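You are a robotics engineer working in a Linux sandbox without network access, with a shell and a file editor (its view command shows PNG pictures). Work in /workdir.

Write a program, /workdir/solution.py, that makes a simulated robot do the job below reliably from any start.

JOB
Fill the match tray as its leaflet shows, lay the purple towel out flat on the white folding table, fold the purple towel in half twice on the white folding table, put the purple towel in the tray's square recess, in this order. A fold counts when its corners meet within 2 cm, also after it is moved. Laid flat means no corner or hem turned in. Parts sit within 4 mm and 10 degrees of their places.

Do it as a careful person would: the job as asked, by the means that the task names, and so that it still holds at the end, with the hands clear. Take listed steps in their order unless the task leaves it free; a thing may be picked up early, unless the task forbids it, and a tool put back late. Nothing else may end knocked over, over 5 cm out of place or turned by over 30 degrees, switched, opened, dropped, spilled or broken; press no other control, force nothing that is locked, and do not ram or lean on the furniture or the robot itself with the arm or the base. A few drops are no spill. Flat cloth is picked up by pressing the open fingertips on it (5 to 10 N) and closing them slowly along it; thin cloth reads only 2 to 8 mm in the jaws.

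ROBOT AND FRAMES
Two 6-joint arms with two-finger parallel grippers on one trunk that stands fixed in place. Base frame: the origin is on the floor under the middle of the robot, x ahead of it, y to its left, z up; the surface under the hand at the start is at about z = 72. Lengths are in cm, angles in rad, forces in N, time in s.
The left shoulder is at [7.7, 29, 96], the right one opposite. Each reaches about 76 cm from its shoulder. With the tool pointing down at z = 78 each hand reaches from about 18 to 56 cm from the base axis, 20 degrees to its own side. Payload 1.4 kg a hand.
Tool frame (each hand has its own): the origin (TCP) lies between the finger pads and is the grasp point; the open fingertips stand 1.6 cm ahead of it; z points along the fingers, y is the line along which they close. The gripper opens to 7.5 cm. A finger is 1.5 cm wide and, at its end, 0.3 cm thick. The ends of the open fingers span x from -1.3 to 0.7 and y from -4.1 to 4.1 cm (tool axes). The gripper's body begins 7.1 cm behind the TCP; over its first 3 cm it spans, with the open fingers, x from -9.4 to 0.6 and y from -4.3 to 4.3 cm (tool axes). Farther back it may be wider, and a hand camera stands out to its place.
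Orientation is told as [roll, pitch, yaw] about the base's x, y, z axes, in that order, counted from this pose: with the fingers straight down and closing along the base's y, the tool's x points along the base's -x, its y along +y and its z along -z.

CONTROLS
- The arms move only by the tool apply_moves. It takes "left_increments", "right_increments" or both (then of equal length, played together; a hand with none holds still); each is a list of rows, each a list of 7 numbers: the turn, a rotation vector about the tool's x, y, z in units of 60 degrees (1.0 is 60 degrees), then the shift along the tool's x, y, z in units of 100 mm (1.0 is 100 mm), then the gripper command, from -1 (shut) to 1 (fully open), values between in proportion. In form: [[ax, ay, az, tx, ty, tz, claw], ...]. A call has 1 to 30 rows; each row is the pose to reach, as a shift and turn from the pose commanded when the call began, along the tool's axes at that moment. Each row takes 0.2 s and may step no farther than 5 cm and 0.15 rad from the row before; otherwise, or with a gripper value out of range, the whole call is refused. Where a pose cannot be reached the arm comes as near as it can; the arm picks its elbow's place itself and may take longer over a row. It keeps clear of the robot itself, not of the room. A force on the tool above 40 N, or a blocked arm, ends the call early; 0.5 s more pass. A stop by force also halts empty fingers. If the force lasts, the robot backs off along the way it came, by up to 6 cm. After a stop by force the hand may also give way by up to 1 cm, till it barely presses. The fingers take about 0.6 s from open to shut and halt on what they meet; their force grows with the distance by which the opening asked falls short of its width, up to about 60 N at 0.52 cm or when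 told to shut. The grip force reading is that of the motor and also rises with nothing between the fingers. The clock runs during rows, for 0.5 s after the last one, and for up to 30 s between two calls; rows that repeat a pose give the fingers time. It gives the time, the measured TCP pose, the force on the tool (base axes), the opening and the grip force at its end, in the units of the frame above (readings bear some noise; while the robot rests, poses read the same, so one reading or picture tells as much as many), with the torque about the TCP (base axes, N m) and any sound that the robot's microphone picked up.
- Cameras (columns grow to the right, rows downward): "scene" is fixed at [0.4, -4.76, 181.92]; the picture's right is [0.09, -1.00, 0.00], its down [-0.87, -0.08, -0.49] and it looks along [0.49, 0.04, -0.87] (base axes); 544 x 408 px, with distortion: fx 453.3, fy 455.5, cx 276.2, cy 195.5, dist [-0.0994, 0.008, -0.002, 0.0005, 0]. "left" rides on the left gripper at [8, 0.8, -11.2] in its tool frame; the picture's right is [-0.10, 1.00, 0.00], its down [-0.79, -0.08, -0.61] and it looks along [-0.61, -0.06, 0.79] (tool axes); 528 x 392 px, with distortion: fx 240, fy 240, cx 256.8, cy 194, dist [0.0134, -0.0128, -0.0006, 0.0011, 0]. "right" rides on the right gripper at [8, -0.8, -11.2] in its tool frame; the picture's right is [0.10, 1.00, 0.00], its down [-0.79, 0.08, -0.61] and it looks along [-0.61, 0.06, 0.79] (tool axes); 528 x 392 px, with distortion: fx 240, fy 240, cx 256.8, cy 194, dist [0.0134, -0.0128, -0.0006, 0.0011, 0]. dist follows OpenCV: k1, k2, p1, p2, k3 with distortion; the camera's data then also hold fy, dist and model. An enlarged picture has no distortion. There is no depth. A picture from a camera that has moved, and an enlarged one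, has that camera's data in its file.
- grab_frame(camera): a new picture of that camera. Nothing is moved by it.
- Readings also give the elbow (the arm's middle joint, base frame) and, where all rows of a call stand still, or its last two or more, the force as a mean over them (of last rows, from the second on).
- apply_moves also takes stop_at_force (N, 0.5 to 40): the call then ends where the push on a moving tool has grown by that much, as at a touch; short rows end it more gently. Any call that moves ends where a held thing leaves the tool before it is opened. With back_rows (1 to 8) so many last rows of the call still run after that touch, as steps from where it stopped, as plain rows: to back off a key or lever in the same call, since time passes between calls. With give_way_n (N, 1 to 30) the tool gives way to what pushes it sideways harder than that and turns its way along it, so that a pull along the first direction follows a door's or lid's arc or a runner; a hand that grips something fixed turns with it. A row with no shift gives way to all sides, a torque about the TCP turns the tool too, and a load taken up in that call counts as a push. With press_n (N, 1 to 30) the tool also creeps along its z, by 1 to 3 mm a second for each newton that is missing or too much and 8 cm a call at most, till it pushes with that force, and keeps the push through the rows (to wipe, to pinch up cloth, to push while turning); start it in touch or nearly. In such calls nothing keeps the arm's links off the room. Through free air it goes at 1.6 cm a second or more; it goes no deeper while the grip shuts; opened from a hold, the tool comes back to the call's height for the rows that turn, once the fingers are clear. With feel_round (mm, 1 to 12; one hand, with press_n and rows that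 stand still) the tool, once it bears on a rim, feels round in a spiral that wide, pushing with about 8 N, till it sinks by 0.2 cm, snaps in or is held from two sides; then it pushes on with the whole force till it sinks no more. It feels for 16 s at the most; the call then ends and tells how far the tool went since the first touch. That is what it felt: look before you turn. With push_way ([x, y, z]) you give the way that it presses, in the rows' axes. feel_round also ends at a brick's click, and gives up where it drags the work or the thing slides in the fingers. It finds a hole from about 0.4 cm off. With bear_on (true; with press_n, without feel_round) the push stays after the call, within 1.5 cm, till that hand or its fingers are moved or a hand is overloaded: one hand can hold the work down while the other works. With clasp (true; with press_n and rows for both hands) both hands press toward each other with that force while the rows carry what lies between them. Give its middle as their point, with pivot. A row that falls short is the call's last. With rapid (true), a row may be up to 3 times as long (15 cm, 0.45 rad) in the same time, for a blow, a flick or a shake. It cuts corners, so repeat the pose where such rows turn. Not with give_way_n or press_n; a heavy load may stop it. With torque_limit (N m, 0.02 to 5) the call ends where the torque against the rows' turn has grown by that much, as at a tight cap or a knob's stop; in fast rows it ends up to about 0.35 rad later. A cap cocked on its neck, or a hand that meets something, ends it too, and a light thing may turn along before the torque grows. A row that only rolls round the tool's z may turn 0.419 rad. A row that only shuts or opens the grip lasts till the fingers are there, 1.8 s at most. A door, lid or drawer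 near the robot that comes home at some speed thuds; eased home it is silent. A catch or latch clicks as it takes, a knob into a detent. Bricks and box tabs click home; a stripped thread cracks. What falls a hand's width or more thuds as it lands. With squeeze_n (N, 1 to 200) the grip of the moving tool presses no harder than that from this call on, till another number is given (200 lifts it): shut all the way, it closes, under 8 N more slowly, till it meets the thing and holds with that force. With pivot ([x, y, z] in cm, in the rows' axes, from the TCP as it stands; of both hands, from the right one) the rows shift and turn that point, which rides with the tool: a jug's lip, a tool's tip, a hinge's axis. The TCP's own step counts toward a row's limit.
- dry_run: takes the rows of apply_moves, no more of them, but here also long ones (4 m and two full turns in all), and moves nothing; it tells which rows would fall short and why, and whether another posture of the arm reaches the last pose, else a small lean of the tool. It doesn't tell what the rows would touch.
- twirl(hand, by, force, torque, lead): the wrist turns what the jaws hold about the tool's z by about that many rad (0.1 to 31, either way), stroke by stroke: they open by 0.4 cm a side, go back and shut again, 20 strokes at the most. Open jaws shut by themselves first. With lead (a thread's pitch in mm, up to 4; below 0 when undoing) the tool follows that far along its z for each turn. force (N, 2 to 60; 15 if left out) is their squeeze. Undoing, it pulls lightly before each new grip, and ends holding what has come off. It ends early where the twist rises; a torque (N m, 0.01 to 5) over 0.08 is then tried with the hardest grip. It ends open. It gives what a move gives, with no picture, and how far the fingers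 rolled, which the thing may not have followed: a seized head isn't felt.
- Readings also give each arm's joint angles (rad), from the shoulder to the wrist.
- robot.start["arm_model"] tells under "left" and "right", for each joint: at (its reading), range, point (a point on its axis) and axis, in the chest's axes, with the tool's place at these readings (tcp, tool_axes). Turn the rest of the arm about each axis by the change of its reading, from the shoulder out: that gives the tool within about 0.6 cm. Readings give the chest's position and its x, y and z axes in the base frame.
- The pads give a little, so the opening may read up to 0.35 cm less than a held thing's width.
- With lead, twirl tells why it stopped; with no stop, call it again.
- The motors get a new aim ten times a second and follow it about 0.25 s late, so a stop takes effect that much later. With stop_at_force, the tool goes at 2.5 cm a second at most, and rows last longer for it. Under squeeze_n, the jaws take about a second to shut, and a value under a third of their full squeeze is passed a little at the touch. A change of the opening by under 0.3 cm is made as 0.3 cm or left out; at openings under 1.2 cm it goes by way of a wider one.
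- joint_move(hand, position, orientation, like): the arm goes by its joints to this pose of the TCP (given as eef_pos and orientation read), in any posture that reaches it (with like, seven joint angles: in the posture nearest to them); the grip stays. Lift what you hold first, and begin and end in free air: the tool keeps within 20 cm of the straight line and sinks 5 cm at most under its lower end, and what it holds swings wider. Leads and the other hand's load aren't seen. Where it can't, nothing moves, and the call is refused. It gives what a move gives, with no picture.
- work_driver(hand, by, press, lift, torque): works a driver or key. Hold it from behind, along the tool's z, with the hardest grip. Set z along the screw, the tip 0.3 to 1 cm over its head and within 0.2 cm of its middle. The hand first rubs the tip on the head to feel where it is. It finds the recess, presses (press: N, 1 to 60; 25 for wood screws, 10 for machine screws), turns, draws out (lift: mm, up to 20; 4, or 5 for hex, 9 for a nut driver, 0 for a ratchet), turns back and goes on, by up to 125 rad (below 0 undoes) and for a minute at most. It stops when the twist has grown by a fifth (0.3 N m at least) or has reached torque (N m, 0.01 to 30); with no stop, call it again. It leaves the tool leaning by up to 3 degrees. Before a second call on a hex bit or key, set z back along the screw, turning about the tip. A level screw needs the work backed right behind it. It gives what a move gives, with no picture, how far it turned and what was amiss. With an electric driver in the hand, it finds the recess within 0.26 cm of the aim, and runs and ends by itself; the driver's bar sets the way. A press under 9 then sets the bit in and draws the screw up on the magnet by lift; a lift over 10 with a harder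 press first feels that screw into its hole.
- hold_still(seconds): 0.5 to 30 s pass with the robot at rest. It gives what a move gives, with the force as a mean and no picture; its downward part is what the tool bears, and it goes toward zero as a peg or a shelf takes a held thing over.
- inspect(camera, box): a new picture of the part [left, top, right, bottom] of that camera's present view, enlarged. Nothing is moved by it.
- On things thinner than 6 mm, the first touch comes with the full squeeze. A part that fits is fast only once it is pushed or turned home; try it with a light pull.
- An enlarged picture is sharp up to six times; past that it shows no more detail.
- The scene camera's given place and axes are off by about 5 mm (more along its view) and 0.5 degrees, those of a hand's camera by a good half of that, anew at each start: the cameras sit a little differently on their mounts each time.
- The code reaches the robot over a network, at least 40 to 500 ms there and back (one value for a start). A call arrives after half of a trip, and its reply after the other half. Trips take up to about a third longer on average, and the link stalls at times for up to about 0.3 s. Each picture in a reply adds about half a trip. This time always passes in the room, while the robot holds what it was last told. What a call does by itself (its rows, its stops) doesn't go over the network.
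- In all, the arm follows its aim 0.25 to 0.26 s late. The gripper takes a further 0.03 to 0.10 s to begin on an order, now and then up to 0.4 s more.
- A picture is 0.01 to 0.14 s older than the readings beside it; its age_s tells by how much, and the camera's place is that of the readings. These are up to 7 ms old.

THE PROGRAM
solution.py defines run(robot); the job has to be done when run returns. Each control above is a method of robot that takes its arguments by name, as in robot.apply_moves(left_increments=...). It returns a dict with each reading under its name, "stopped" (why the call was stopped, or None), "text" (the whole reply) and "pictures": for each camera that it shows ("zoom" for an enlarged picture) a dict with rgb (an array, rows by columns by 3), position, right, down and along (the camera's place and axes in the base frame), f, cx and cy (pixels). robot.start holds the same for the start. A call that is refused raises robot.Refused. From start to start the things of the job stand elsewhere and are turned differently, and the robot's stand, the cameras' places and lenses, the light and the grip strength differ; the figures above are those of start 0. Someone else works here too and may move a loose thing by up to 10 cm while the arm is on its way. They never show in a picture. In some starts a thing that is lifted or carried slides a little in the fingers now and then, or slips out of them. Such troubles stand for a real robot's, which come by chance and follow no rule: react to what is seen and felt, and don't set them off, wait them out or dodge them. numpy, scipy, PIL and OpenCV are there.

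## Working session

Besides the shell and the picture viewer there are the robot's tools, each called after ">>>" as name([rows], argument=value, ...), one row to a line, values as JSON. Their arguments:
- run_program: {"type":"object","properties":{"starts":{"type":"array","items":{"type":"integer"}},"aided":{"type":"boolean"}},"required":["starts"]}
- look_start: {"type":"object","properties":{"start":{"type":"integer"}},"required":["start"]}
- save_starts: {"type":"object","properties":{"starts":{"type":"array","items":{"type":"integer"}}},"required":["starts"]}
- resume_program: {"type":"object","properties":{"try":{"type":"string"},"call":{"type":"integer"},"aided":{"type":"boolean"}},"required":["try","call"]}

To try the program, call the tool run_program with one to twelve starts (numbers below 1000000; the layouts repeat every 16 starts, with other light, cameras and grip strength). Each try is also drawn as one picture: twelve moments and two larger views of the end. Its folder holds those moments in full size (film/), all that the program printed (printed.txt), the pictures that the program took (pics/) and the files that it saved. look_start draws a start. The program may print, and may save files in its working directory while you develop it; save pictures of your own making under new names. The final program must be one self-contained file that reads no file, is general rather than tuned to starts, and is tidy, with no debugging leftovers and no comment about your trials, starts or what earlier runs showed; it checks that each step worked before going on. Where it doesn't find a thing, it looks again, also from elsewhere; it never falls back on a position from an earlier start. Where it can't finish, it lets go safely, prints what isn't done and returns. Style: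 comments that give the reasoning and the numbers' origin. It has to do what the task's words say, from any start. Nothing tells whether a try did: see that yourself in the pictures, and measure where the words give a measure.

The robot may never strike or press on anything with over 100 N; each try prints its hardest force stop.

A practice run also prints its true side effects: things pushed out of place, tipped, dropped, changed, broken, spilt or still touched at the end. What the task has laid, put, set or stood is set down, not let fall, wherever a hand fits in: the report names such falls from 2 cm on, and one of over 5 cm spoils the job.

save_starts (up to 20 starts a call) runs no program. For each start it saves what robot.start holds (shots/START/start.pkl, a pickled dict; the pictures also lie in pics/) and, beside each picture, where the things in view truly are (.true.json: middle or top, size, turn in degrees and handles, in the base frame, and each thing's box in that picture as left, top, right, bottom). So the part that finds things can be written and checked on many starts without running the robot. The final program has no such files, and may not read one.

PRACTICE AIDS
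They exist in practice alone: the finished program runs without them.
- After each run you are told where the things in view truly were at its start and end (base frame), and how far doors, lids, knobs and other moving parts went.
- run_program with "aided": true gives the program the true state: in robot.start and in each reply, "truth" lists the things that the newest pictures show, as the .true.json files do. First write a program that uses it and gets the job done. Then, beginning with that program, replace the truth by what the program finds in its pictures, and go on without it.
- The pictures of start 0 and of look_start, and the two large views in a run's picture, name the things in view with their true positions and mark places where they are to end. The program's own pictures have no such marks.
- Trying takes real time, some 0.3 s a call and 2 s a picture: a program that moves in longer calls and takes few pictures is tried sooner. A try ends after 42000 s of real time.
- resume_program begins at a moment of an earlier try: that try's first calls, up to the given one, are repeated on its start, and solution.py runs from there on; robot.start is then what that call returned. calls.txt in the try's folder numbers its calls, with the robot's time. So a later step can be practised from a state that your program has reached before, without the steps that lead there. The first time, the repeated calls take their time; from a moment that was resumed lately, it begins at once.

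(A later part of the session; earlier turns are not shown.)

```bash
cd /workdir && cat src/60_outline.py src/70_cloth.py
```

```text
# ---------------------------------------------------------------------------------------------- seeing the towel

TOWEL, LAYER = 25.8, 0.55   # the towel's side and thickness, measured in pictures


def cross(a, b):
    return a[..., 0] * b[..., 1] - a[..., 1] * b[..., 0]


def line_through(points):
    """The best line through points in the plane: its middle, its way from first to last, and their scatter about it."""
    middle = points.mean(0)
    _, spread, axes = np.linalg.svd(points - middle, full_matrices=False)
    return middle, axes[0] * np.sign(axes[0] @ (points[-1] - points[0])), spread[1] / math.sqrt(len(points))


def square_about(middle, half, yaw=0.0, count=2):
    """A grid of count by count points that fills a level square."""
    shares = np.linspace(-half, half, count)
    return middle + np.array([(x, y, 0) for x in shares for y in shares]) @ rot([0, 0, yaw]).T


def towel_middle(view):
    """The middle of the largest purple patch in a picture, as a list of one point or of none."""
    chart = Chart((10, -70), (85, 80), 0.5)
    mask = (chart.draw(view, purple(view), TABLE + 1.0) > 0.5).astype(np.uint8)
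    blobs = cv2.findContours(mask, cv2.RETR_EXTERNAL, cv2.CHAIN_APPROX_SIMPLE)[0]
    area, middle = max(map(hull_area, blobs), key=lambda blob: blob[0], default=(0, None))
    return [at(chart.places(middle), TABLE)] if area * chart.cell ** 2 > 25 else []


class Outline:
    """The towel's footprint around middle: points 1 mm apart, counter-clockwise, and which of them are in plain sight."""

    def __init__(self, views, middle, half, layers=1):
        chart, self.ground = Chart(middle - half, middle + half, 0.07), middle[2]
        cloth = unseen = 1.0
        # A place lies under the cloth if its foot and its top look purple in every picture that shows them.
        # That leaves out the cloth's sides, and much of what a heap hides behind itself.
        levels = self.ground + 0.05, self.ground + layers * LAYER
        for view in views:
            tint, hidden = purple(view), cv2.dilate(view.hidden, np.ones((5, 5), np.uint8)).astype(np.float32)
            blind = np.maximum(*(chart.draw(view, hidden, z, 1.0) for z in levels))
            cloth = np.minimum(cloth, np.maximum(blind, np.minimum(*(chart.draw(view, tint, z) for z in levels))))
            unseen = np.minimum(unseen, blind)
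        unseen[[0, -1]] = unseen[:, [0, -1]] = 1
        mask = ((cloth > 0.5) & (unseen < 0.5)).astype(np.uint8)
        contours = cv2.findContours(mask, cv2.RETR_EXTERNAL, cv2.CHAIN_APPROX_NONE)[0]
        contour = max(contours, key=cv2.contourArea, default=np.zeros((1, 1, 2), np.int32))
        rough = gaussian_filter1d(chart.places(contour[:, 0]), 1.0, axis=0, mode='wrap')
        way = np.r_[0, np.linalg.norm(np.diff(rough, axis=0), axis=1).cumsum()]
        self.points = np.array([np.interp(np.arange(0, way[-1] + 0.05, 0.1), way, k) for k in rough.T]).T
        self.seen = sample(cv2.dilate(unseen, np.ones((5, 5), np.uint8)), chart.pixels(self.points)) == 0
        self.area, self.middle = cv2.contourArea(contour) * chart.cell ** 2, at(self.points.mean(0), self.ground)
        tangents = np.roll(self.points, -3, 0) - np.roll(self.points, 3, 0)
        self.normals = tangents[:, ::-1] * [1, -1] / np.maximum(np.linalg.norm(tangents, axis=1, keepdims=True), 1e-6)

    def rim(self, point, outward):
        """How far beyond a point lies the edge that faces outward; None if none is seen within 2.5 cm."""
        offsets = self.points - point[:2]
        beyond = offsets @ outward[:2]
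        near = self.seen & (abs(cross(offsets, outward)) < 0.6) & (abs(beyond) < 2.5) & (self.normals @ outward[:2] > 0.7)
        return float(np.median(beyond[near])) if near.sum() > 3 else None

    def locate(self, point, sides):
        """Finds a corner or a place on a hem again near where it is expected, given which ways its edges face; or None."""
        for back in 3.0, 1.4:
            steps = []
            for side in sides:
                steps.append(self.rim(point - back * (sum(sides) - side), side))
                point = point + (steps[-1] or 0.0) * side
        return None if None in steps else point

    def oblong(self):
        """The corners of the straight-sided figure that the towel makes, counter-clockwise; None if it makes none.

        A corner that is turned in by 2 cm each way leaves the figure's corner 1.4 cm outside the cloth.
        """
        if self.area < 80:
            return None
        box = cv2.boxPoints(cv2.minAreaRect(self.points.astype(np.float32))).astype(float)
        box = box[::int(np.sign(cross(box[1] - box[0], box[2] - box[1])))]
        lines = []
        for a, b in zip(box, np.roll(box, -1, 0)):
            share = (self.points - a) @ (b - a) / norm(b - a) ** 2
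            own = self.seen & (abs(share - 0.5) < 0.42) & (cross(self.normals, unit(b - a)) > 0.7)
            if own.sum() < 3 * norm(b - a):
                return None
            lines.append(line_through(self.points[own]))
        corners = np.array([a + u * cross(b - a, v) / cross(u, v)
                            for (a, u, _), (b, v, _) in zip(lines, lines[1:] + lines[:1])])
        self.missing = np.linalg.norm(self.points[:, None] - corners, axis=-1).min(0).max()
        self.wavy = max(line[2] for line in lines)
        return np.c_[corners, np.full(4, self.ground)] if self.missing < 1.15 and self.wavy < 0.4 else None

    def tips(self):
        """Where the outline comes to a point, as {index: (likeness to one of the towel's corners, place, sides)}.

        Folds make such points too, but theirs are rounded, or are not square.
        """
        points, count, found = self.points, len(self.points), {}
        before, after = (np.roll(points, k, 0) - points for k in (9, -9))
        angle = np.arctan2(cross(after, before), (after * before).sum(1)) % (2 * math.pi)
        for i in np.flatnonzero((angle == minimum_filter1d(angle, 25, mode='wrap')) & (angle < 150 * DEG)):
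            legs = [(i + sign * np.arange(3, 17)) % count for sign in (1, -1)]
            if self.seen[np.r_[i, legs[0][:8], legs[1][:8]]].all():
                (a, u, bent_a), (b, v, bent_b) = (line_through(points[leg]) for leg in legs)
                blunt = norm(a + u * cross(b - a, v) / max(cross(u, v), 0.2) - points[i])
                askew = math.asin(np.clip(u @ v, -1, 1))
                likeness = math.exp(-(askew / (18 * DEG)) ** 2 - (blunt / 0.25) ** 2 - ((bent_a + bent_b) / 0.06) ** 2)
                found[i] = likeness, at(points[i], self.ground), [toward(heading(-u - v) + k * math.pi / 4) for k in (1, -1)]
        return found

    def hem(self, start, sense):
        """For how many points the outline runs straight from one of them, forward (sense 1) or backward (-1)."""
        run = self.points[(start + sense * np.arange(round(10 * TOWEL) + 15)) % len(self.points)] - self.points[start]
        # A hem that lies flat bows by 3 percent at most.
        return next((n - 5 for n in range(30, len(run), 5)
                     if abs(cross(run[:n], unit(run[n]))).max() > 0.3 + 0.002 * n), len(run))


# ----------------------------------------------------------------------------------------------- handling cloth

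# How far inside the rim the inner finger presses, by the number of layers. Bent up into the jaws, each layer of a
# stack falls 0.5 to 0.9 cm short of the one above, so a thick stack needs a deeper bite.
BITE = {1: 2.5, 2: 3.5, 4: 4.3}
BESIDE = 0.6        # the outer finger comes down this far outside the rim
SQUASHED = 0.38     # what one layer reads in the shut jaws
PRESS = 6.5         # N; the task asks for 5 to 10
HOVER = 6.0         # from this height a hand's camera sees 2.5 cm past the place where the fingers will come down


class Mishap(Exception):
    """The cloth was not caught or has slipped, or an arm was stopped while holding it."""


def pad(R):
    """The point, in the tool's axes, where the shut fingertips meet the table."""
    return np.array([0.1 + 0.55 * np.clip(-R[2, 0] / 0.15, -1, 1), 0.0, TIP])


def tip_pose(arm, point, R):
    R = arm.eased(point - R @ pad(R), R)
    return point - R @ pad(R), R


def tip_of(arm):
    p, R, _ = arm.pose
    return p + R @ pad(R)


def has_cloth(arm):
    return arm.opening == 0 and arm.gap > 0.4 * SQUASHED


class Grasp:
    """A place to pinch: a corner or a spot on a hem, with the ways that the edges face there.

    With aside, the fingers take the first of a corner's edges that far from the corner.
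    """

    def __init__(self, point, sides, layers=1, aside=0.0):
        self.point, self.sides, self.layers, self.aside = point, sides, layers, aside
        self.inward = -unit(sides[0] if aside else sum(sides))
        self.yaw = heading(self.inward) + math.pi / 2       # of a hand that closes straight across the rim
        self.wide, self.shut = BITE[layers] + BESIDE, layers * SQUASHED

    def pose(self, R, opening, lift=0.0):
        """The tool's pose with the inner fingertip on the cloth, given the hand's axes with level jaws.

        On a stack the hand rolls, so that the outer fingertip still reaches the table and gets under the last layer.
        """
        sign = np.sign(R[:, 1] @ self.inward) or 1.0
        way, rise = sign * R[:, 1], (self.layers - 1) * 1.1 * LAYER
        rolled = rot(math.asin(rise / max(opening, rise + 1.3)) * np.cross(way, UP)) @ R
        # Jaws that are askew to a corner's diagonal still have to cross it inside the cloth.
        shift = (-self.aside * self.sides[1] if self.aside
                 else 1.7 * (len(self.sides) - 1) * (self.inward - (self.inward @ way) * way))
        inner = self.point + shift + BITE[self.layers] * way + (rise + 0.3 + lift) * UP
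        return inner - rolled @ (pad(R) + [0, sign * opening / 2, 0]), rolled

    def held(self, R):
        """The shut fingertips' place and the tool's axes."""
        p, rolled = self.pose(R, self.shut)
        return p + rolled @ pad(rolled), rolled

    def stances(self, table, arm, yaw, freedom):
        """The hand's axes with which an arm can pinch here, within freedom (degrees) of a yaw: (cost, axes), best first."""
        body, result = gripper_points(arm, self.wide), []
        upper = body[:, 2] < -1.2
        for turn, tilt in itertools.product(range(-freedom, freedom + 1, 10), (-15, -7, 2, 10, 18, 25, 31, 37, 43)):
            R = attitude(yaw + turn * DEG, tilt * DEG)
            poses = [self.pose(R, self.wide), self.pose(R, self.shut), self.pose(R, self.wide, HOVER)]
            slack = min(arm.slack(*pose) for pose in poses)
            if slack > 0.05:
                points = np.concatenate([p + body @ axes.T for p, axes in poses])
                room = min(table.clearance(points, None, False), table.clearance(points[np.tile(upper, 3)]) + 0.5)
                if room > 0.6:
                    result.append((abs(turn) / 25 + abs(tilt - 10) / 25 + 2 * max(0, 0.25 - slack) + max(0, 1.2 - room), R))
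        return sorted(result, key=lambda stance: stance[0])

    def found_by(self, rig, arm):
        """The same grasp, measured again by a hand that is over it; None if that hand doesn't see it there."""
        outline = Outline([rig.look(arm, [self.point], 6.0)], self.point, 7.0, self.layers)
        point = outline.locate(self.point, self.sides)
        return None if point is None else Grasp(point, self.sides, self.layers, self.aside)


def apart(poses, margin):
    """Whether two arms in these poses, {arm: (place, axes)}, keep that far from each other."""
    if len(poses) < 2:
        return True
    clouds = []
    for arm, (p, R) in poses.items():
        joints = arm.skeleton(arm.joints(p, R)[0])[0]
        clouds.append(np.r_[np.linspace(joints[1], joints[2], 6), joints[3:4], p + gripper_points(arm, 3.0) @ R.T])
    radii = np.where(np.arange(len(clouds[0])) < 7, 5.0, 0.0)     # the forearm and the wrist are 10 cm thick
    return (cdist(*clouds) - radii - radii[:, None]).min() > margin


def joint_stance(table, grasps, yaws, freedom):
    """The cheapest axes for one or two hands to pinch at once, as (cost, {arm: axes}); or None."""
    options = itertools.product(*(grasp.stances(table, arm, yaws[arm], freedom) for arm, grasp in grasps.items()))
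    for option in sorted(options, key=lambda option: sum(cost for cost, _ in option))[:900]:
        axes = {arm: R for arm, (_, R) in zip(grasps, option)}
        if apart({arm: grasp.pose(axes[arm], grasp.shut) for arm, grasp in grasps.items()}, 3.0):
            return sum(cost for cost, _ in option), axes
    return None


def transfers(table, starts, ends, freedom, leeway, mirrored=False):
    """Ways to pinch the cloth at starts and lay it down at ends, each {arm: Grasp}: (cost, first axes, last axes).

    The hands turn as the cloth does, within leeway (degrees). In a fold, mirrored, it passes under the other finger.
    """
    result = []
    for flips in itertools.product((0, math.pi), repeat=len(starts)):
        first = joint_stance(table, starts, {arm: starts[arm].yaw + flip for arm, flip in zip(starts, flips)}, freedom)
        if first:
            askew = {arm: wrap(hand_yaw(R) - starts[arm].yaw) for arm, R in first[1].items()}
            yaws = {arm: ends[arm].yaw + (math.pi - askew[arm] if mirrored else askew[arm]) for arm in starts}
            last = joint_stance(table, ends, yaws, leeway)
            if last:
                result.append((first[0] + 0.6 * last[0], first[1], last[1]))
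    return sorted(result, key=lambda transfer: transfer[0])


def blend(R0, R1, t):
    return R0 @ rot(t * rotvec(R0.T @ R1))


def follow(rig, curve, rows, start=0.0, end=1.0):
    """Takes the fingertips that hold the cloth along curve(t) -> {arm: (point, axes)}."""
    stops = [curve(start + t * (end - start)) for t in ease(np.arange(1, rows + 1) / rows)]
    paths = {arm: [(*tip_pose(arm, *stop[arm]), 0.0) for stop in stops] for arm in stops[0]}
    if rig.move(paths, touching=True) or not all(map(has_cloth, paths)):
        raise Mishap


def in_step(stops, step):
    """Rows that take several arms to their stops, {arm: (place, axes, opening)}, in the same time."""
    count = max(len(arm.path(stop, step=step)) for arm, stop in stops.items())
    return {arm: arm.path(stop, step=step, rows=count) for arm, stop in stops.items()}


def pinch(rig, grasps, axes):
    """Hovers, looks, presses the open fingertips on the cloth and closes them slowly. Returns the grasps as found.

    The inner finger stays where it is and the outer one sweeps the rim up against it, so the towel isn't dragged.
    """
    rig.park(*(arm for arm in rig.arms.values() if arm not in grasps))
    for arm, grasp in grasps.items():
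        rig.renew(arm)
        if rig.move({arm: rig.over(arm, *grasp.pose(axes[arm], grasp.wide, HOVER), grasp.wide)}):
            raise Mishap
    grasps = {arm: grasp.found_by(rig, arm) for arm, grasp in grasps.items()}
    if None in grasps.values():
        raise Mishap

    def pressing(arm, opening, force):
        return arm.pushing(*grasps[arm].pose(axes[arm], max(opening, grasps[arm].shut)), -force * UP) + (opening,)

    for lift, step in (1.0, 1.6), (0.3, 0.4):
        rig.move(in_step({arm: (*grasp.pose(axes[arm], grasp.wide, lift), grasp.wide) for arm, grasp in grasps.items()},
                         step), touching=True)
    grasp = next(iter(grasps.values()))
    force, last = PRESS + 0.6 * (grasp.layers - 1), max(1.3, grasp.shut + 0.4)
    # The gripper takes steps of 3 mm or more only, and none under 1.2 cm but the last.
    openings = [*np.linspace(grasp.wide, last, int((grasp.wide - last) / 0.33) + 1), 0.0, 0.0, 0.0]
    if rig.move({arm: [pressing(arm, grasp.wide, share * force) for share in (0, 0.35, 0.7, 1, 1)]
                 + [pressing(arm, opening, force) for opening in openings] for arm in grasps}, True, squeeze_n=200):
        raise Mishap
    return grasps


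def release(rig, arms, opening=3.0):
    """Opens the jaws, so that the rim in them unrolls, and lifts the hands off."""
    rig.grip({arm: opening for arm in arms})
    rig.move(in_step({arm: tip_pose(arm, tip_of(arm) + HOVER * UP, arm.pose[1]) + (opening,) for arm in arms}, 1.5))
```

```bash
cd /workdir && cat src/80_towel.py
```

```text
# ------------------------------------------------------------------------------------------ the towel's three steps

HANG = 25.5     # fingertips this high over the table hold the towel by two corners just clear of it
SPAN = 22.9     # between the fingertips when a hem is taut between its two pinched corners
# Where a corner comes to lie when the jaws let go of it at the end of a fold: so far beyond the fingertips, and so
# far out to its side. It is the cloth in the jaws, unrolled, and was measured in pictures.
FIRST_FLOP, SECOND_FLOP = (3.1, 1.3), 4.0
# In the second fold the inner layer takes the shorter way and ends pi * LAYER = 1.7 cm past the outer one. So the
# first fold sets its upper layer this far toward the end that stays, which turns it a little.
SHEAR = 0.5
ASIDE = {2: 3.5, 4: 4.0}    # a stack is pinched this far from its loose corners, so that they can't stray


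class Figure:
    """The towel lying as an oblong, with the axes ahead and left that are nearest to the robot's own."""

    def __init__(self, corners):
        self.middle = corners.mean(0)
        edges = np.roll(corners, -1, 0) - corners
        self.ahead = max((unit(k * (edges[i] - edges[i + 2])) for i in (0, 1) for k in (1, -1)), key=lambda way: way[0])
        self.left = np.cross(UP, self.ahead)
        self.corners = {(i, j): corners[(corners @ (i * self.ahead + j * self.left)).argmax()]
                        for i in (1, -1) for j in (1, -1)}
        self.depths = [norm(self.corners[1, j] - self.corners[-1, j]) for j in (1, -1)]
        self.widths = [norm(self.corners[i, 1] - self.corners[i, -1]) for i in (1, -1)]

    @staticmethod
    def upright(middle, half, yaw):
        return Figure(square_about(middle, half, yaw)[[0, 2, 3, 1]])

    def grasp(self, i, j, layers=1):
        """The far (i = 1) or near (-1), left (j = 1) or right (-1) corner; a stack is taken by the side edge there."""
        return Grasp(self.corners[i, j], [j * self.left, i * self.ahead], layers, ASIDE.get(layers, 0.0))

    def shows(self, folds):
        """Whether its size is that of the towel after so many folds. A fold that is 2 cm off adds 1 cm to the half."""
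        whole, half = (TOWEL - 1.4, TOWEL + 2.0), (TOWEL / 2 - 1.3, TOWEL / 2 + 1.6)
        return all(low < size < high for sizes, (low, high) in
                   ((self.depths, half if folds else whole), (self.widths, half if folds == 2 else whole)) for size in sizes)


class Towel:
    """The work on the towel. folds tells how far it has got: None, 0 (laid flat), 1 or 2."""

    def __init__(self, table):
        self.table, self.rig = table, table.rig
        self.hands = dict(zip(self.rig.arms.values(), (1, -1)))     # each arm's own side
        self.middle, self.folds, self.tried = table.tray.point(10, 30, TABLE), None, []
        self.site = self.find_site()

    def find_site(self):
        """The place for the flat towel: on bare table, clear of the shelf, each corner in easy reach of its arm."""
        table, rig = self.table, self.rig
        area = table.tray.point(0, 44, TABLE)
        views = list(itertools.islice(table.views_of(area, 42), 1))
        rig.park(*self.hands, clear=square_about(area, 16))
        chart, room = bare_table(rig.look(), *views, towel_too=True)

        def cost(site):
            points = square_about(at(site, TABLE), TOWEL / 2, site[2], 9)
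            reach = max(norm(points[i, :2] - SHOULDER[side][:2]) for i, side in ((80, 'left'), (72, 'right')))
            return (3 * max(0, 2.5 - sample(room, chart.pixels(points)).min()) + 0.3 * max(0, reach - 54)
                    + 2 * max(0, reach - 61) + max(0, 26.5 - points[:, 0].min()) + 3 * abs(site[2])
                    + max(0, table.first_tray.local(points)[:, 0].max() + 5 - LEAFLET))

        x, y, yaw = min(itertools.product(range(36, 48), range(-10, 36), np.arange(-40, 41, 8) * DEG), key=cost)
        return Figure.upright(np.array([x, y, TABLE]), TOWEL / 2, yaw)

    def see(self):
        """The towel's outline, from the first camera that shows all of it well, or else from all of them together."""
        table, rig, layers = self.table, self.rig, 2 ** (self.folds or 0)
        rig.park(*self.hands, clear=square_about(self.middle, 16))
        found = towel_middle(rig.look())
        for arm in self.hands:
            found = found or search_with_hand(rig, arm, towel_middle)
        if not found:
            raise Trouble('the towel was not found')
        views = []
        for view in itertools.chain([rig.look(None, square_about(found[0], 17), 2.0)], table.views_of(found[0], 40, 20)):
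            view.hidden = table.covered(view, table.parts)
            views.append(view)
            outline = Outline([view], found[0], 28, layers)
            steep = unit(view.c - found[0])[2] > 0.85
            if outline.seen.all() and outline.area > 80 and (steep or outline.oblong() is not None):
                break
        else:
            outline = Outline(views, found[0], 28, layers)
        self.middle = outline.middle
        return outline

    # ---- laying it flat

    def holds_for(self, outline):
        """Pairs of grasps by which the towel may open out, and last single ones, the most promising first.

        Best are two corners with a straight hem between them, then a corner and the other end of what shows of its
        hem. Either leaves the two trailing corners free for the next round. What was held last time comes later.
        """
        tips = outline.tips()
        grasps = {i: Grasp(place, sides) for i, (_, place, sides) in tips.items()}
        count, options = len(outline.points), []
        for i, (likeness, *_) in tips.items():
            options.append((0.05 * likeness, [grasps[i]]))
            for j in tips:
                between = grasps[j].point - grasps[i].point
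                if i < j and 12 < norm(between) < TOWEL + 1.5:
                    # Neighbouring corners have the cloth to one side of them; a hold across the middle leaves it doubled.
                    aside = min(1.0, abs(cross(unit(between), outline.middle - grasps[i].point)) / 4)
                    options.append((0.6 * (likeness + 0.1) * (tips[j][0] + 0.1) * aside ** 2, [grasps[i], grasps[j]]))
            for sense in 1, -1:
                run = outline.hem(i, sense)
                end = min(tips, key=lambda j: abs(sense * (j - i) % count - run))
                if run > 220 and abs(sense * (end - i) % count - run) < 25:
                    options.append((1.5 * math.sqrt((likeness + 0.05) * (tips[end][0] + 0.05)), [grasps[i], grasps[end]]))
                if run > 100:
                    spot = (i + sense * (run - 20)) % count
                    hem = Grasp(at(outline.points[spot], TABLE), [at(outline.normals[spot], 0)])
                    options.append((likeness * run / 350, [grasps[i], hem]))

        def promise(option):
            return option[0] * 0.6 ** sum(norm(grasp.point - old) < 4 for grasp in option[1] for old in self.tried)

        return [option[1] for option in sorted(options, key=promise, reverse=True)]

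    def plan_spread(self, hold):
        """How the hands can take the towel by these grasps and lay it on the site, never turning it over; or None.

        Returns (cost, grasps, their first axes, the grasps at the end, their last axes, the way of the laying).
        """
        site, options = self.site, []
        for arms in itertools.permutations(self.hands, len(hold)):
            starts = {arm: hold[arms.index(arm)] for arm in self.hands if arm in arms}
            left, right = (list(starts.values())[i].point for i in (0, -1))
            # Cloth on the robot's side of the hands is laid down outward, the hands ending at the far edge.
            i = -1 if cross(left - right, self.middle - right) < 0 else 1
            ends = {arm: site.grasp(i, self.hands[arm]) for arm in starts}
            # The hands may get no farther apart than they are. One that holds a hem takes all of the shortfall.
            on_hem = [arm for arm, grasp in starts.items() if len(grasp.sides) == 1]
            span = math.dist(*(grasp.point + BITE[1] * grasp.inward for grasp in (hold[0], hold[-1])))
            shortfall = max(0.0, SPAN + 1.6 * len(on_hem) - span) / len(on_hem or ends) * (len(ends) - 1)
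            for arm in on_hem or ends:
                ends[arm] = Grasp(ends[arm].point - shortfall * self.hands[arm] * site.left, ends[arm].sides[len(on_hem):])
            for cost, first, last in transfers(self.table, starts, ends, 50, 90):
                curve = self.raising({arm: starts[arm].held(R) for arm, R in first.items()},
                                     {arm: ends[arm].held(R) for arm, R in last.items()}, i * site.ahead)
                stops = [{arm: tip_pose(arm, *stop) for arm, stop in curve(t).items()} for t in np.linspace(0.15, 1, 7)]
                if all(apart(poses, 1.3) and all(arm.slack(*pose) > -0.02 for arm, pose in poses.items()) for poses in stops):
                    options.append((cost, starts, first, ends, last, i * site.ahead))
                    break
        return min(options, key=lambda option: option[0], default=None)

    @staticmethod
    def raising(starts, ends, way):
        """The curve from the pinches up to where the towel hangs, ready to be laid down along way to the ends."""
        (middle, across), (goal, onward) = (
            (np.mean(points, 0), (points[0] - points[-1]) * [1, 1, 0])
            for points in ([point for point, _ in stops.values()] for stops in (starts, ends)))
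        # The laying is 31 cm long, so that it drags the towel's trailing edge straight; the shelf may cut it short.
        goal = goal - min(31.0, (goal[0] - 20.5) / max(way[0], 0.1)) * way
        turn = wrap(heading(onward) - heading(across))

        def curve(t):
            centre = at(middle + t * t * (goal - middle), middle[2] + (TABLE + HANG - middle[2]) * t * (2 - t))
            return {arm: (centre + sign * (0.5 - 0.02 * t) * rot([0, 0, t * t * turn]) @ across,
                          blend(starts[arm][1], ends[arm][1], t)) for arm, sign in zip(starts, (1, -1))}

        return curve

    def spread(self, outline):
        """One round of laying flat: pinch, lift, pull taut, and lay the towel down, dragging it after the hands."""
        rig = self.rig
        plan = next(filter(None, map(self.plan_spread, self.holds_for(outline))), None)
        if plan is None:
            raise Trouble('no place on the towel could be reached')
        _, starts, first, ends, last, way = plan
        self.tried += [grasp.point for grasp in starts.values()]
        pinch(rig, starts, first)
        ends = {arm: ends[arm].held(R) for arm, R in last.items()}
        curve = self.raising({arm: (tip_of(arm), arm.pose[1]) for arm in starts}, ends, way)
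        follow(rig, curve, 4, 0.0, 0.08)
        self.tried = []
        follow(rig, curve, 18, 0.08)
        top, goal = (np.mean([point for point, _ in stops.values()], 0) for stops in (curve(1.0), ends))

        def hands(centre, span):
            return {arm: (centre + self.hands[arm] * span / 2 * self.site.left, R) for arm, (_, R) in ends.items()}

        span = asked = math.dist(*(tip_of(list(ends)[i]) for i in (0, -1)))
        # The arms are springs: once the cloth is taut they lag, and 8 mm of that is a pull of 2 to 4 N.
        while len(ends) == 2 and asked - span < 0.8 and asked < TOWEL + 2:
            asked += 1.3
            follow(rig, lambda t: hands(top, span + t * (asked - span)), 3)
            span = math.dist(*map(tip_of, ends))
        # The trailing edge first brushes the table, which flips a curled corner back before it can be caught under.
        follow(rig, lambda t: hands(at(top + min(1.0, t / 0.9) * (goal - top),
                                       TABLE + np.interp(t, (0, 0.3, 0.86, 1), (HANG, HANG - 5, 1.3, 0.6))), span), 26)
        self.tried, self.middle = [tip_of(arm) for arm in ends], self.site.middle
        release(rig, ends)

    # ---- folding it

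    def fold(self, figure):
        """Folds the far half onto the near one with both hands, or then the left half onto the right one with one hand.

        Returns False if the arms can't do that where the towel lies.
        """
        rig, ahead, left = self.rig, figure.ahead, figure.left
        if self.folds == 0:
            starts, targets = ({arm: figure.grasp(i, j) for arm, j in self.hands.items()} for i in (1, -1))
            aims = {arm: (FIRST_FLOP[0] + (1 - j) * SHEAR) * ahead - (j * FIRST_FLOP[1] + SHEAR) * left + 1.0 * UP
                    for arm, j in self.hands.items()}
        else:
            arm = rig.arms['left']
            starts, targets = {arm: figure.grasp(-1, 1, 2)}, {arm: figure.grasp(-1, -1, 2)}
            aims = {arm: ASIDE[2] * ahead + SECOND_FLOP * left + 1.8 * UP}
        ends = {arm: copy.copy(target) for arm, target in targets.items()}
        for arm, end in ends.items():
            end.point = end.point + 1.3 * (self.folds == 0) * ahead + end.layers * LAYER * UP
        ways = transfers(self.table, starts, ends, 20, 60 if self.folds == 0 else 20, mirrored=True)
        if not ways:
            return False
        _, first, last = ways[0]
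        found = pinch(rig, starts, first)
        for arm, target in targets.items():
            target.point = target.point + found[arm].point - starts[arm].point
        held = {arm: (tip_of(arm), arm.pose[1], ends[arm].held(last[arm])[1]) for arm in starts}

        def arc(t):
            """Half an ellipse, a little lower than a circle about the crease so that the lower half isn't pulled."""
            share, stops = (1 - math.cos(math.pi * t)) / 2, {}
            for arm, (start, R0, R1) in held.items():
                way = targets[arm].point + aims[arm] - start
                stops[arm] = start + share * way + 0.425 * norm(way) * math.sin(math.pi * t) * UP, blend(R0, R1, share)
            return stops

        follow(rig, arc, 4, 0.0, 0.1)
        follow(rig, arc, 16, 0.1, 0.8)
        targets.update({arm: target.found_by(rig, arm) or target for arm, target in targets.items()})
        follow(rig, arc, 8, 0.8)
        release(rig, held)
        self.folds += 1
        return True

    # ---- putting it in the tray

    def stow(self, figure):
        """Clamps all four layers beside their loose corners, and lays the packet in the recess, dragging it straight."""
        table, rig, arm = self.table, self.rig, self.rig.arms['right']
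        pose = table.lookout(arm, table.tray.point(0, 0), 34)
        if pose:
            rig.go(arm, *pose, OPEN)
            table.update_tray(arm)
        tray, start, options = table.tray, figure.grasp(-1, -1, 4), []
        turn = rot([0, 0, wrap(tray.yaw - heading(figure.ahead), math.pi / 2)])
        # The recess leaves 3 cm all round the packet. Some of that is given up to keep the hand off the shelf.
        for shift in 0.0, 0.8, 1.5, 2.0:
            end = Grasp(tray.point(RECESS_U + shift, -0.5, TRAY_FLOOR) + turn @ (start.point - figure.middle),
                        [turn @ side for side in start.sides], 4, start.aside)
            options += [(cost + 0.3 * shift, first[arm], last[arm], end)
                        for cost, first, last in transfers(table, {arm: start}, {arm: end}, 10, 10)]
        if not options:
            raise Trouble('the recess is out of reach')
        _, first, last, end = min(options, key=lambda option: option[0])
        pinch(rig, {arm: start}, {arm: first})
        origin, R0 = tip_of(arm), arm.pose[1]
        goal, R1 = end.held(last)
        # The packet hangs 10 cm below the fingertips, and has to pass over the balls.
        top = at(goal + 12 * end.inward, TABLE + 19)

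        def crossing(t):
            return {arm: (at(origin + t * t * (top - origin), origin[2] + (top[2] - origin[2]) * min(1.0, 2 * t)),
                          blend(R0, R1, t * t))}

        follow(rig, crossing, 5, 0.0, 0.1)
        follow(rig, crossing, 22, 0.1)
        follow(rig, lambda t: {arm: (at(goal + np.interp(t, (0, 0.25, 0.9), (12, 12, 0)) * end.inward,
                                        np.interp(t, (0, 0.25, 0.85, 1), (top[2], goal[2] + 9.5, goal[2] + 0.8, goal[2]))),
                                     R1)}, 24)
        # The pinch in reverse: the upper finger holds the stack while the lower one slides out from under it.
        rig.move({arm: [(*end.pose(last, opening, 0.1), opening) for opening in np.arange(end.shut + 0.5, end.wide + 0.6, 0.4)]},
                 touching=True)
        rig.move({arm: arm.path(end.pose(last, end.wide + 0.5, HOVER), step=1.5)})
        self.middle = tray.point(RECESS_U, 0, TRAY_FLOOR)

    def stowed(self):
        """Whether a hand's picture shows the packet inside the recess, no larger than it should be."""
        for view in self.table.views_of(self.middle, 30, 13):
            outline = Outline([self.table.measure_tray(view) or view], self.middle, 16, 4)
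            if outline.area > 100 and outline.seen.mean() > 0.9:
                inside = self.table.tray.local(np.c_[outline.points, np.zeros(len(outline.points))])[:, :2] - (RECESS_U, 0)
                sizes = cv2.minAreaRect(outline.points.astype(np.float32))[1]
                return (abs(inside) < np.add(RECESS_HALF, 0.3)).all() and max(sizes) < TOWEL / 2 + 3
        return False

    def put_down(self):
        """After a mishap: empty hands lift off, and what is still held is lowered onto the site and let go."""
        rig = self.rig
        holding = [arm for arm in self.hands if has_cloth(arm)]
        high = [arm for arm in holding if tip_of(arm)[2] > TABLE + 6]
        for arm in self.hands:
            if arm not in high and tip_of(arm)[2] < TABLE + 6:
                release(rig, [arm], max(3.0, arm.gap + 2))
        if high:
            rig.park(*(arm for arm in self.hands if arm not in high))
            step = self.site.middle - np.mean([tip_of(arm) for arm in high], 0)
            for share, z in (0.5, tip_of(high[0])[2]), (1.0, TABLE + 2.5):
                rig.move(in_step({arm: tip_pose(arm, at(tip_of(arm) + step / 2, z), arm.pose[1]) + (0.0,) for arm in high}, 2.0))
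            release(rig, high, max(3.0, high[0].gap + 2))

    def work(self):
        """Looks, and does the next step that the towel's shape allows. A shape that is wrong is laid flat anew."""
        for _ in range(16):
            outline = self.see()
            corners = outline.oblong()
            figure = None if corners is None else Figure(corners)
            self.folds = next((folds for folds in (self.folds or 0, 0) if figure and figure.shows(folds)), None)
            try:
                if self.folds == 2:
                    self.stow(figure)
                    if self.stowed():
                        return
                elif self.folds is None or not self.fold(figure):
                    self.folds = None
                    self.spread(outline)
            except Mishap:
                self.put_down()
        raise Trouble('the towel would not ' + ('lie flat' if self.folds is None else 'stay folded'))
```

```bash
cd /workdir && sed -n 168,226p src/10_base.py && sed -n 1,52p src/20_rig.py && cat src/dev2.py tmp/hooks.py tmp/e8.py build.sh
```

```text
        self.hidden = np.zeros(self.rgb.shape[:2], np.uint8)    # where the robot itself is in the way

    def moved(self, change):
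        """The same picture, its camera turned by change[:3] and shifted by change[3:]."""
        other = copy.copy(self)
        other.R, other.c = rot(change[:3]) @ self.R, self.c + change[3:6]
        return other

    def project(self, points):
        q = (np.asarray(points, float) - self.c) @ self.R
        depth = np.maximum(q[..., 2], 0.5)
        x, y = q[..., 0] / depth, q[..., 1] / depth
        if self.dist.any():
            k1, k2, p1, p2, k3 = self.dist
            r2 = np.minimum(x * x + y * y, 2.2)     # outside the picture the lens polynomial folds back
            g = 1 + r2 * (k1 + r2 * (k2 + r2 * k3))
            x, y = x * g + 2 * p1 * x * y + p2 * (r2 + 2 * x * x), y * g + p1 * (r2 + 2 * y * y) + 2 * p2 * x * y
        return np.stack([self.K[0, 0] * x + self.K[0, 2], self.K[1, 1] * y + self.K[1, 2]], -1)

    def rays(self, pixels):
        pixels = np.asarray(pixels, float)
        flat = cv2.undistortPoints(pixels.reshape(-1, 1, 2).copy(), self.K, self.dist)[:, 0]
        rays = np.c_[flat, np.ones(len(flat))] @ self.R.T
        return (rays / np.linalg.norm(rays, axis=1, keepdims=True)).reshape(pixels.shape[:-1] + (3,))

    def on_plane(self, pixels, z):
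        rays = self.rays(pixels)
        return self.c + rays * ((z - self.c[2]) / np.minimum(rays[..., 2], -1e-3))[..., None]

    def shows(self, pixels, margin=3):
        return ((pixels >= margin) & (pixels <= self.size - 1 - margin)).all(-1)

    def scale(self, point):
        """Pixels per cm at a point."""
        return self.f / max((np.asarray(point) - self.c) @ self.R[:, 2], 1.0)

    def tint(self, hue, spread, saturation, value=0.15):
        """0 to 1 for each pixel: its hue is within spread of hue (degrees), and it is that vivid and bright."""
        h, s, v = cv2.split(self.hsv)
        return (ramp(abs(wrap(h - hue, 360)), spread + 2, spread - 2) * ramp(s, saturation - 0.06, saturation + 0.06)
                * ramp(v, value - 0.04, value + 0.04)).astype(np.float32)


class Chart:
    """A square grid on a level plane, to look at pictures from straight above. Rows go along x, columns along y."""

    def __init__(self, low, high, cell):
        self.low, self.cell = np.array(low[:2], float), cell
        axes = [np.arange(low[i], high[i], cell) for i in (0, 1)]
        self.xy = np.stack(np.meshgrid(*axes, indexing='ij'), -1)

    def draw(self, view, image, z, outside=0.0):
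        return sample(image, view.project(np.dstack([self.xy, np.full(self.xy.shape[:2], z)])), outside)

    def pixels(self, points):
        return ((np.asarray(points)[..., :2] - self.low) / self.cell)[..., ::-1]

    def places(self, pixels):
        return np.asarray(pixels, float)[..., ::-1] * self.cell + self.low


# ------------------------------------------------------------------------------------------------------ the rig

OPEN = 7.5
# Friction holds a joint until its command leads the reading by this much, going down and going up
# (measured with small steps of each joint; the values are kept up to date as the arm moves).
DEAD_BAND = np.array([[-4.5, -16.0, -9.0, -9.0, -9.0, -6.0], [4.5, 11.5, 7.0, 8.0, 9.0, 6.0]]) / 1000
STIFFNESS = np.array([60.0, 61.0, 60.0, 19.0, 19.0, 19.0])     # N m per rad of lead, from pressing on the table
# Against its readings each arm's mount is pitched up, and its joints sag by as much. The readings are true at one
# pose, with the fingers down and this far from the shoulder. All three were measured with pictures and touches.
MOUNT, SAG, TRUE_AT = rot([0, -1.4 * DEG, 0]), np.array([0, 1.25, 0.4, -0.4, 0, 0]) * DEG, np.array([34.0, 0.0, -2.0])
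# The outline of an open finger in the tool's axes, measured on enlarged side views of the gripper:
# z, the least and the greatest x, and the thickness there.
FINGER = np.array([[1.6, -0.45, 0.65, 0.3], [-1.0, -2.9, 0.7, 0.8], [-3.0, -4.8, 0.75, 1.5], [-4.2, -6.3, 0.8, 1.9],
                   [-5.3, -9.5, 0.8, 2.2], [-6.3, -9.5, 0.8, 2.3]])
TIP = FINGER[0, 0]


def finger_corners(opening, sign):
    return np.array([[x, sign * (opening / 2 + y), z] for z, x0, x1, thick in FINGER for x in (x0, x1)
                     for y in (0, thick)])


class Arm:
    """One arm. Its poses are true ones: the readings plus the joint offsets and the shift found by calibration."""

    def __init__(self, side, start):
        self.side = side
        self.trim(SAG, 0.0)
        self.band = DEAD_BAND.copy()
        self.opening = OPEN
        self.take(start)
        self.picture = start['pictures'][side]
        self.white = table_white(self.picture['rgb'])
        view = View(self.picture, self.white)
        p, R = self.command = forward(side, self.read)
        self.eye, self.eye_axes = self.given_eye = (view.c - p) @ R, R.T @ view.R
        self.command_known = False

    def take(self, reply):
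        """Keeps a reply's readings. The tool's pose has more digits than the joint angles, so they come from it."""
        R = Rotation.from_euler('xyz', reply[self.side + '_orientation']).as_matrix() @ DOWN
        self.read = solve(self.side, np.array(reply[self.side + '_eef_pos'], float), R)[0]
        self.gap = float(reply[self.side + '_finger_gap'])
        self.force = np.array(reply.get(self.side + '_mean force', reply[self.side + '_ft_force']), float)

    def trim(self, offset, error):
        """Sets the joints' offsets, and the shift that leaves only this error where the readings are true."""
        home = SHOULDER[self.side] + TRUE_AT
        self.offset = offset
        self.shift = home + error - MOUNT @ forward(self.side, solve(self.side, home, DOWN)[0] + offset)[0]


# ---- development hooks (logging only)
import pickle as _pk, time as _tm, os as _os, sys as _sys, traceback as _tb
np.set_printoptions(precision=2, suppress=True, linewidth=190)
class D:
    t0=_tm.time(); n=0; truth={}; rig=None; time=0; tag=''; f=None
START=int(_os.getcwd().rsplit('start',1)[-1]) if 'start' in _os.getcwd() else -1
def log(*a):
    if D.f is None: D.f=open('dev.txt','a',buffering=1)
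    print('[%6.1f %4d p%d]'%(D.time,_tm.time()-D.t0,D.n),*[round(float(x),3) if isinstance(x,(float,np.floating)) else x for x in a],file=D.f)
class _Spy:
    def __init__(s,robot):
        s._r=robot; s.start=robot.start; s.Refused=robot.Refused; s._note(robot.start)
    def _note(s,r):
        D.time=r.get('time',D.time)
        for t in r.get('truth') or []: D.truth[t['name']]=t
        if r.get('stopped'): log('STOPPED',r['stopped'])
        D.last=r
        return r
    def __getattr__(s,k):
        f=getattr(s._r,k)
        return lambda **kw: s._note(f(**kw))
_init=Rig.__init__
def _i(self,robot):
    _init(self,_Spy(robot)); D.rig=self
Rig.__init__=_i
_look=Rig.look
def _l(self,arm=None,*a,**k):
    v=_look(self,arm,*a,**k)
    _os.makedirs('v',exist_ok=True)
    white=arm.white if arm else self.white
    d={k:x for k,x in v.__dict__.items() if k not in('rgb','hsv','smooth','hidden')}
    d.update(png=cv2.imencode('.png',np.round(v.rgb*white).astype('u1'))[1],hid=cv2.imencode('.png',v.hidden)[1],white=white,cam=arm.side if arm else 'scene',
             tag=D.tag or _sys._getframe(1).f_code.co_name,truth=dict(D.truth),time=D.time,
             arms={s:dict(read=x.read,offset=x.offset,shift=x.shift,eye=x.eye,eye_axes=x.eye_axes,gap=x.gap,opening=x.opening,force=x.force) for s,x in self.arms.items()})
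    _pk.dump(d,open('v/%03d.pkl'%D.n,'wb')); v.number=D.n; D.n+=1
    return v
Rig.look=_l
NAMES={'white ball':'white match ball','red ball':'red match ball','yellow ball':'yellow match ball','blue chalk':'blue match chalk','green chalk':'green match chalk','timer':'sand shot timer','pick':'capped tip pick','shaper':'round tip shaper'}
def spy(owner,name,fmt=None):
    f=owner[name] if isinstance(owner,dict) else getattr(owner,name)
    def g(*a,**k):
        try: r=f(*a,**k)
        except Exception as e:
            log(name,'RAISED',repr(e)); raise
        try: log(name,*(fmt(r,*a,**k) if fmt else [r]))
        except Exception as e: log(name,'fmt error',repr(e))
        return r
    if isinstance(owner,dict): owner[name]=g
    else: setattr(owner,name,g)
G=globals()
spy(Tray,'fit',lambda r,s,v,*a:['q',r[1],'dc',r[0].c-v.c,'dR',rotvec(r[0].R@v.R.T)/DEG])
spy(G,'fingertips',lambda r,rig,arm:[arm.side,r and (r[2]-r[0].project(r[1])).ravel()/r[0].scale(r[1][0])])
spy(G,'adjust',lambda r,rig,*a:['tray',r.centre,r.yaw/DEG,*[(a.offset/DEG,a.shift,a.eye) for a in rig.arms.values()]])
def _terr(part,c):
    t=D.truth.get(NAMES[part.name]); return None if t is None or c is None else np.array(c)-t['centre']
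spy(G,'plan',lambda r,t,p:[p.name,'cost',r[0],r[1].side,'take yaw/tilt',heading(-r[2][:,0])/DEG,math.asin(r[2][2,0]*-1)/DEG,'seat' if r[4] is None else r[4],'put',heading(-r[3][:,0])/DEG,math.asin(r[3][2,0]*-1)/DEG])
spy(G,'close_look',lambda r,t,a,p:[r,p.centre,'vs truth',_terr(p,p.centre)])
spy(G,'take_part',lambda r,t,a,p,R:[r and r[0],'gap',a.gap])
spy(G,'sight_seat',lambda r,t,a,p,h:['foot off',p.centre-p.height/2*p.axes[:,2]-r[0],'true',_trueoff(p)-p.height/2*(p.axes[:,2]-UP)-1.4*UP,'lean',p.axes[:2,2]/DEG])
spy(G,'seat_in_pocket',lambda r,t,a,p,h,*k:[r,'foot z',(a.pose[0]+a.pose[1]@h[0])[2]-p.height/2-TRAY_TOP,'F',a.force])
_move=Rig.move
def _m(self,paths,*a,**k):
    r=_move(self,paths,*a,**k);f=_sys._getframe(1)
    if f.f_code.co_name=='push':
        L=f.f_back.f_locals;log('      push',np.array([L['low'],L['aside'],UP])@(L['where']()-L['mouth']),'F',np.array([L['low'],L['aside'],UP])@L['arm'].force)
    return r
Rig.move=_m
spy(G,'check_seated',lambda r,t,a,p:[r,'true off',_trueoff(p),D.truth.get(NAMES[p.name],{}).get('tilt')])
spy(Table,'search',lambda r,t,w:[[(p.name,round(p.likeness,2),None if p.centre is None else round(norm(_terr(p,p.centre)[:2]),1) if _terr(p,p.centre) is not None else '?') for p in w]])
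def _trueoff(p):
    T=D.truth.get('wooden match tray');t=D.truth.get(NAMES[p.name])
    return None if not(T and t) else np.array(t['centre'])-p.seat(Tray(*T['centre'][:2],(T['yaw']+90)*DEG))
_play=Rig.play
def _p(self,tracks,touching,options):
    r=_play(self,tracks,touching,options)
    if r: log('PLAY STOP',r,[(a.side,a.pose[0],t[-1][0]) for a,t in tracks.items()])
    return r
Rig.play=_p
_pfit=Part.fit
def _pf(self,view,c,ax,*a):
    r=_pfit(self,view,c,ax,*a)
    if _sys._getframe(1).f_code.co_name not in('pale_sightings','<genexpr>'): log('   pfit',self.name,'q',r[2],'d',r[0]-c)
    return r
Part.fit=_pf

def tw(): return D.truth.get('purple towel',{})
def own(): return np.array(tw().get('own_corners',np.zeros((4,3))),float)
def tilt_of(R): return round(hand_yaw(R)/DEG),round(math.asin(-R[2,0])/DEG)
def spread4():
    o=own();return 'maxH %.2f max3 %.2f'%(max(norm((a-b)[:2]) for a in o for b in o),max(norm(a-b) for a in o for b in o))
def _see(r,s):
    c=r.oblong();f=c is not None and Figure(c);o=own()
    return ['folds',s.folds,'area %.0f seen %.2f miss %.2f wavy %.2f'%(r.area,r.seen.mean(),getattr(r,'missing',9),getattr(r,'wavy',9)),f and (np.array(f.depths),np.array(f.widths)),
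            'err',f and np.array([np.linalg.norm((o-k)[:,:2],axis=1).min() for k in c]),'\n      TRUE open',tw().get('lies_open'),'top',tw().get('top_z'),o.tolist(),spread4()]
spy(Towel,'see',_see)
spy(Towel,'find_site',lambda r,s:[r.middle,heading(r.ahead)/DEG])
spy(Towel,'plan_spread',lambda r,s,h:[[(len(g.sides),g.point[:2]) for g in h],r and ['cost',round(float(r[0]),1),'way',r[5][0].round(1),[(a.side,tilt_of(r[2][a]),tilt_of(r[4][a])) for a in r[1]]]])
spy(Grasp,'found_by',lambda r,s,rig,arm:[arm.side,s.point,r and r.point-s.point,'to true',r and (lambda d:d[np.linalg.norm(d[:,:2],axis=1).argmin()])(own()-r.point)])
spy(G,'pinch',lambda r,rig,g,ax:[[(a.side,tilt_of(ax[a]),'gap',round(a.gap,2),'tip',tip_of(a),'off',tip_of(a)-r[a].held(ax[a])[0],'F',a.force) for a in r]])
spy(G,'follow',lambda r,rig,curve,rows,start=0,end=1.:[rows,[(a.side[0],tip_of(a),'off',tip_of(a)-s[0],round(a.gap,2)) for a,s in curve(end).items()]])
spy(Towel,'fold');spy(Towel,'put_down');spy(Towel,'spread')
spy(Towel,'stowed',lambda r,s:[r,'END',s.table.tray.local(own()).round(1).tolist(),spread4(),'top',tw().get('top_z')])
_follow=follow
def follow(rig,curve,rows,start=0.,end=1.):
    _follow(rig,curve,rows,start,end)
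    who=_sys._getframe(1).f_code.co_name
    if SHOTS and (who=='stow' or who=='fold' and end==1 or who=='spread' and rows in(18,26)):
        D.tag=who+' %d'%rows
        arms=list(curve(0))
        if who=='stow' or who=='fold': [rig.look(a,[tip_of(a)],8) for a in arms]
        if who!='fold' and rows>10: rig.look(None,[tip_of(a)-8*UP for a in arms],20)
        D.tag='';log('   own',own().tolist(),spread4())
SHOTS=True

def run(robot):
    rig=Rig(robot)
    try:
        table=Table(rig,calibrate(rig))
        try:
            if START in CLOTH_ONLY: table.search(table.parts)
            else: fill_tray(table)
        except Trouble as e: log('FILL FAILED',e);print('fill:',e)
        towel=Towel(table)
        try: towel.work()
        finally:
            rig.park(*rig.arms.values());rig.look(None,table.tray.corners(),4)
        print('ok',spread4())
    except Exception as e:
        log(_tb.format_exc()); print('error',repr(e))
CLOTH_ONLY=(20,28,21)
#!/bin/bash
# usage: build.sh files...
cat "$@" > /workdir/solution.py
```

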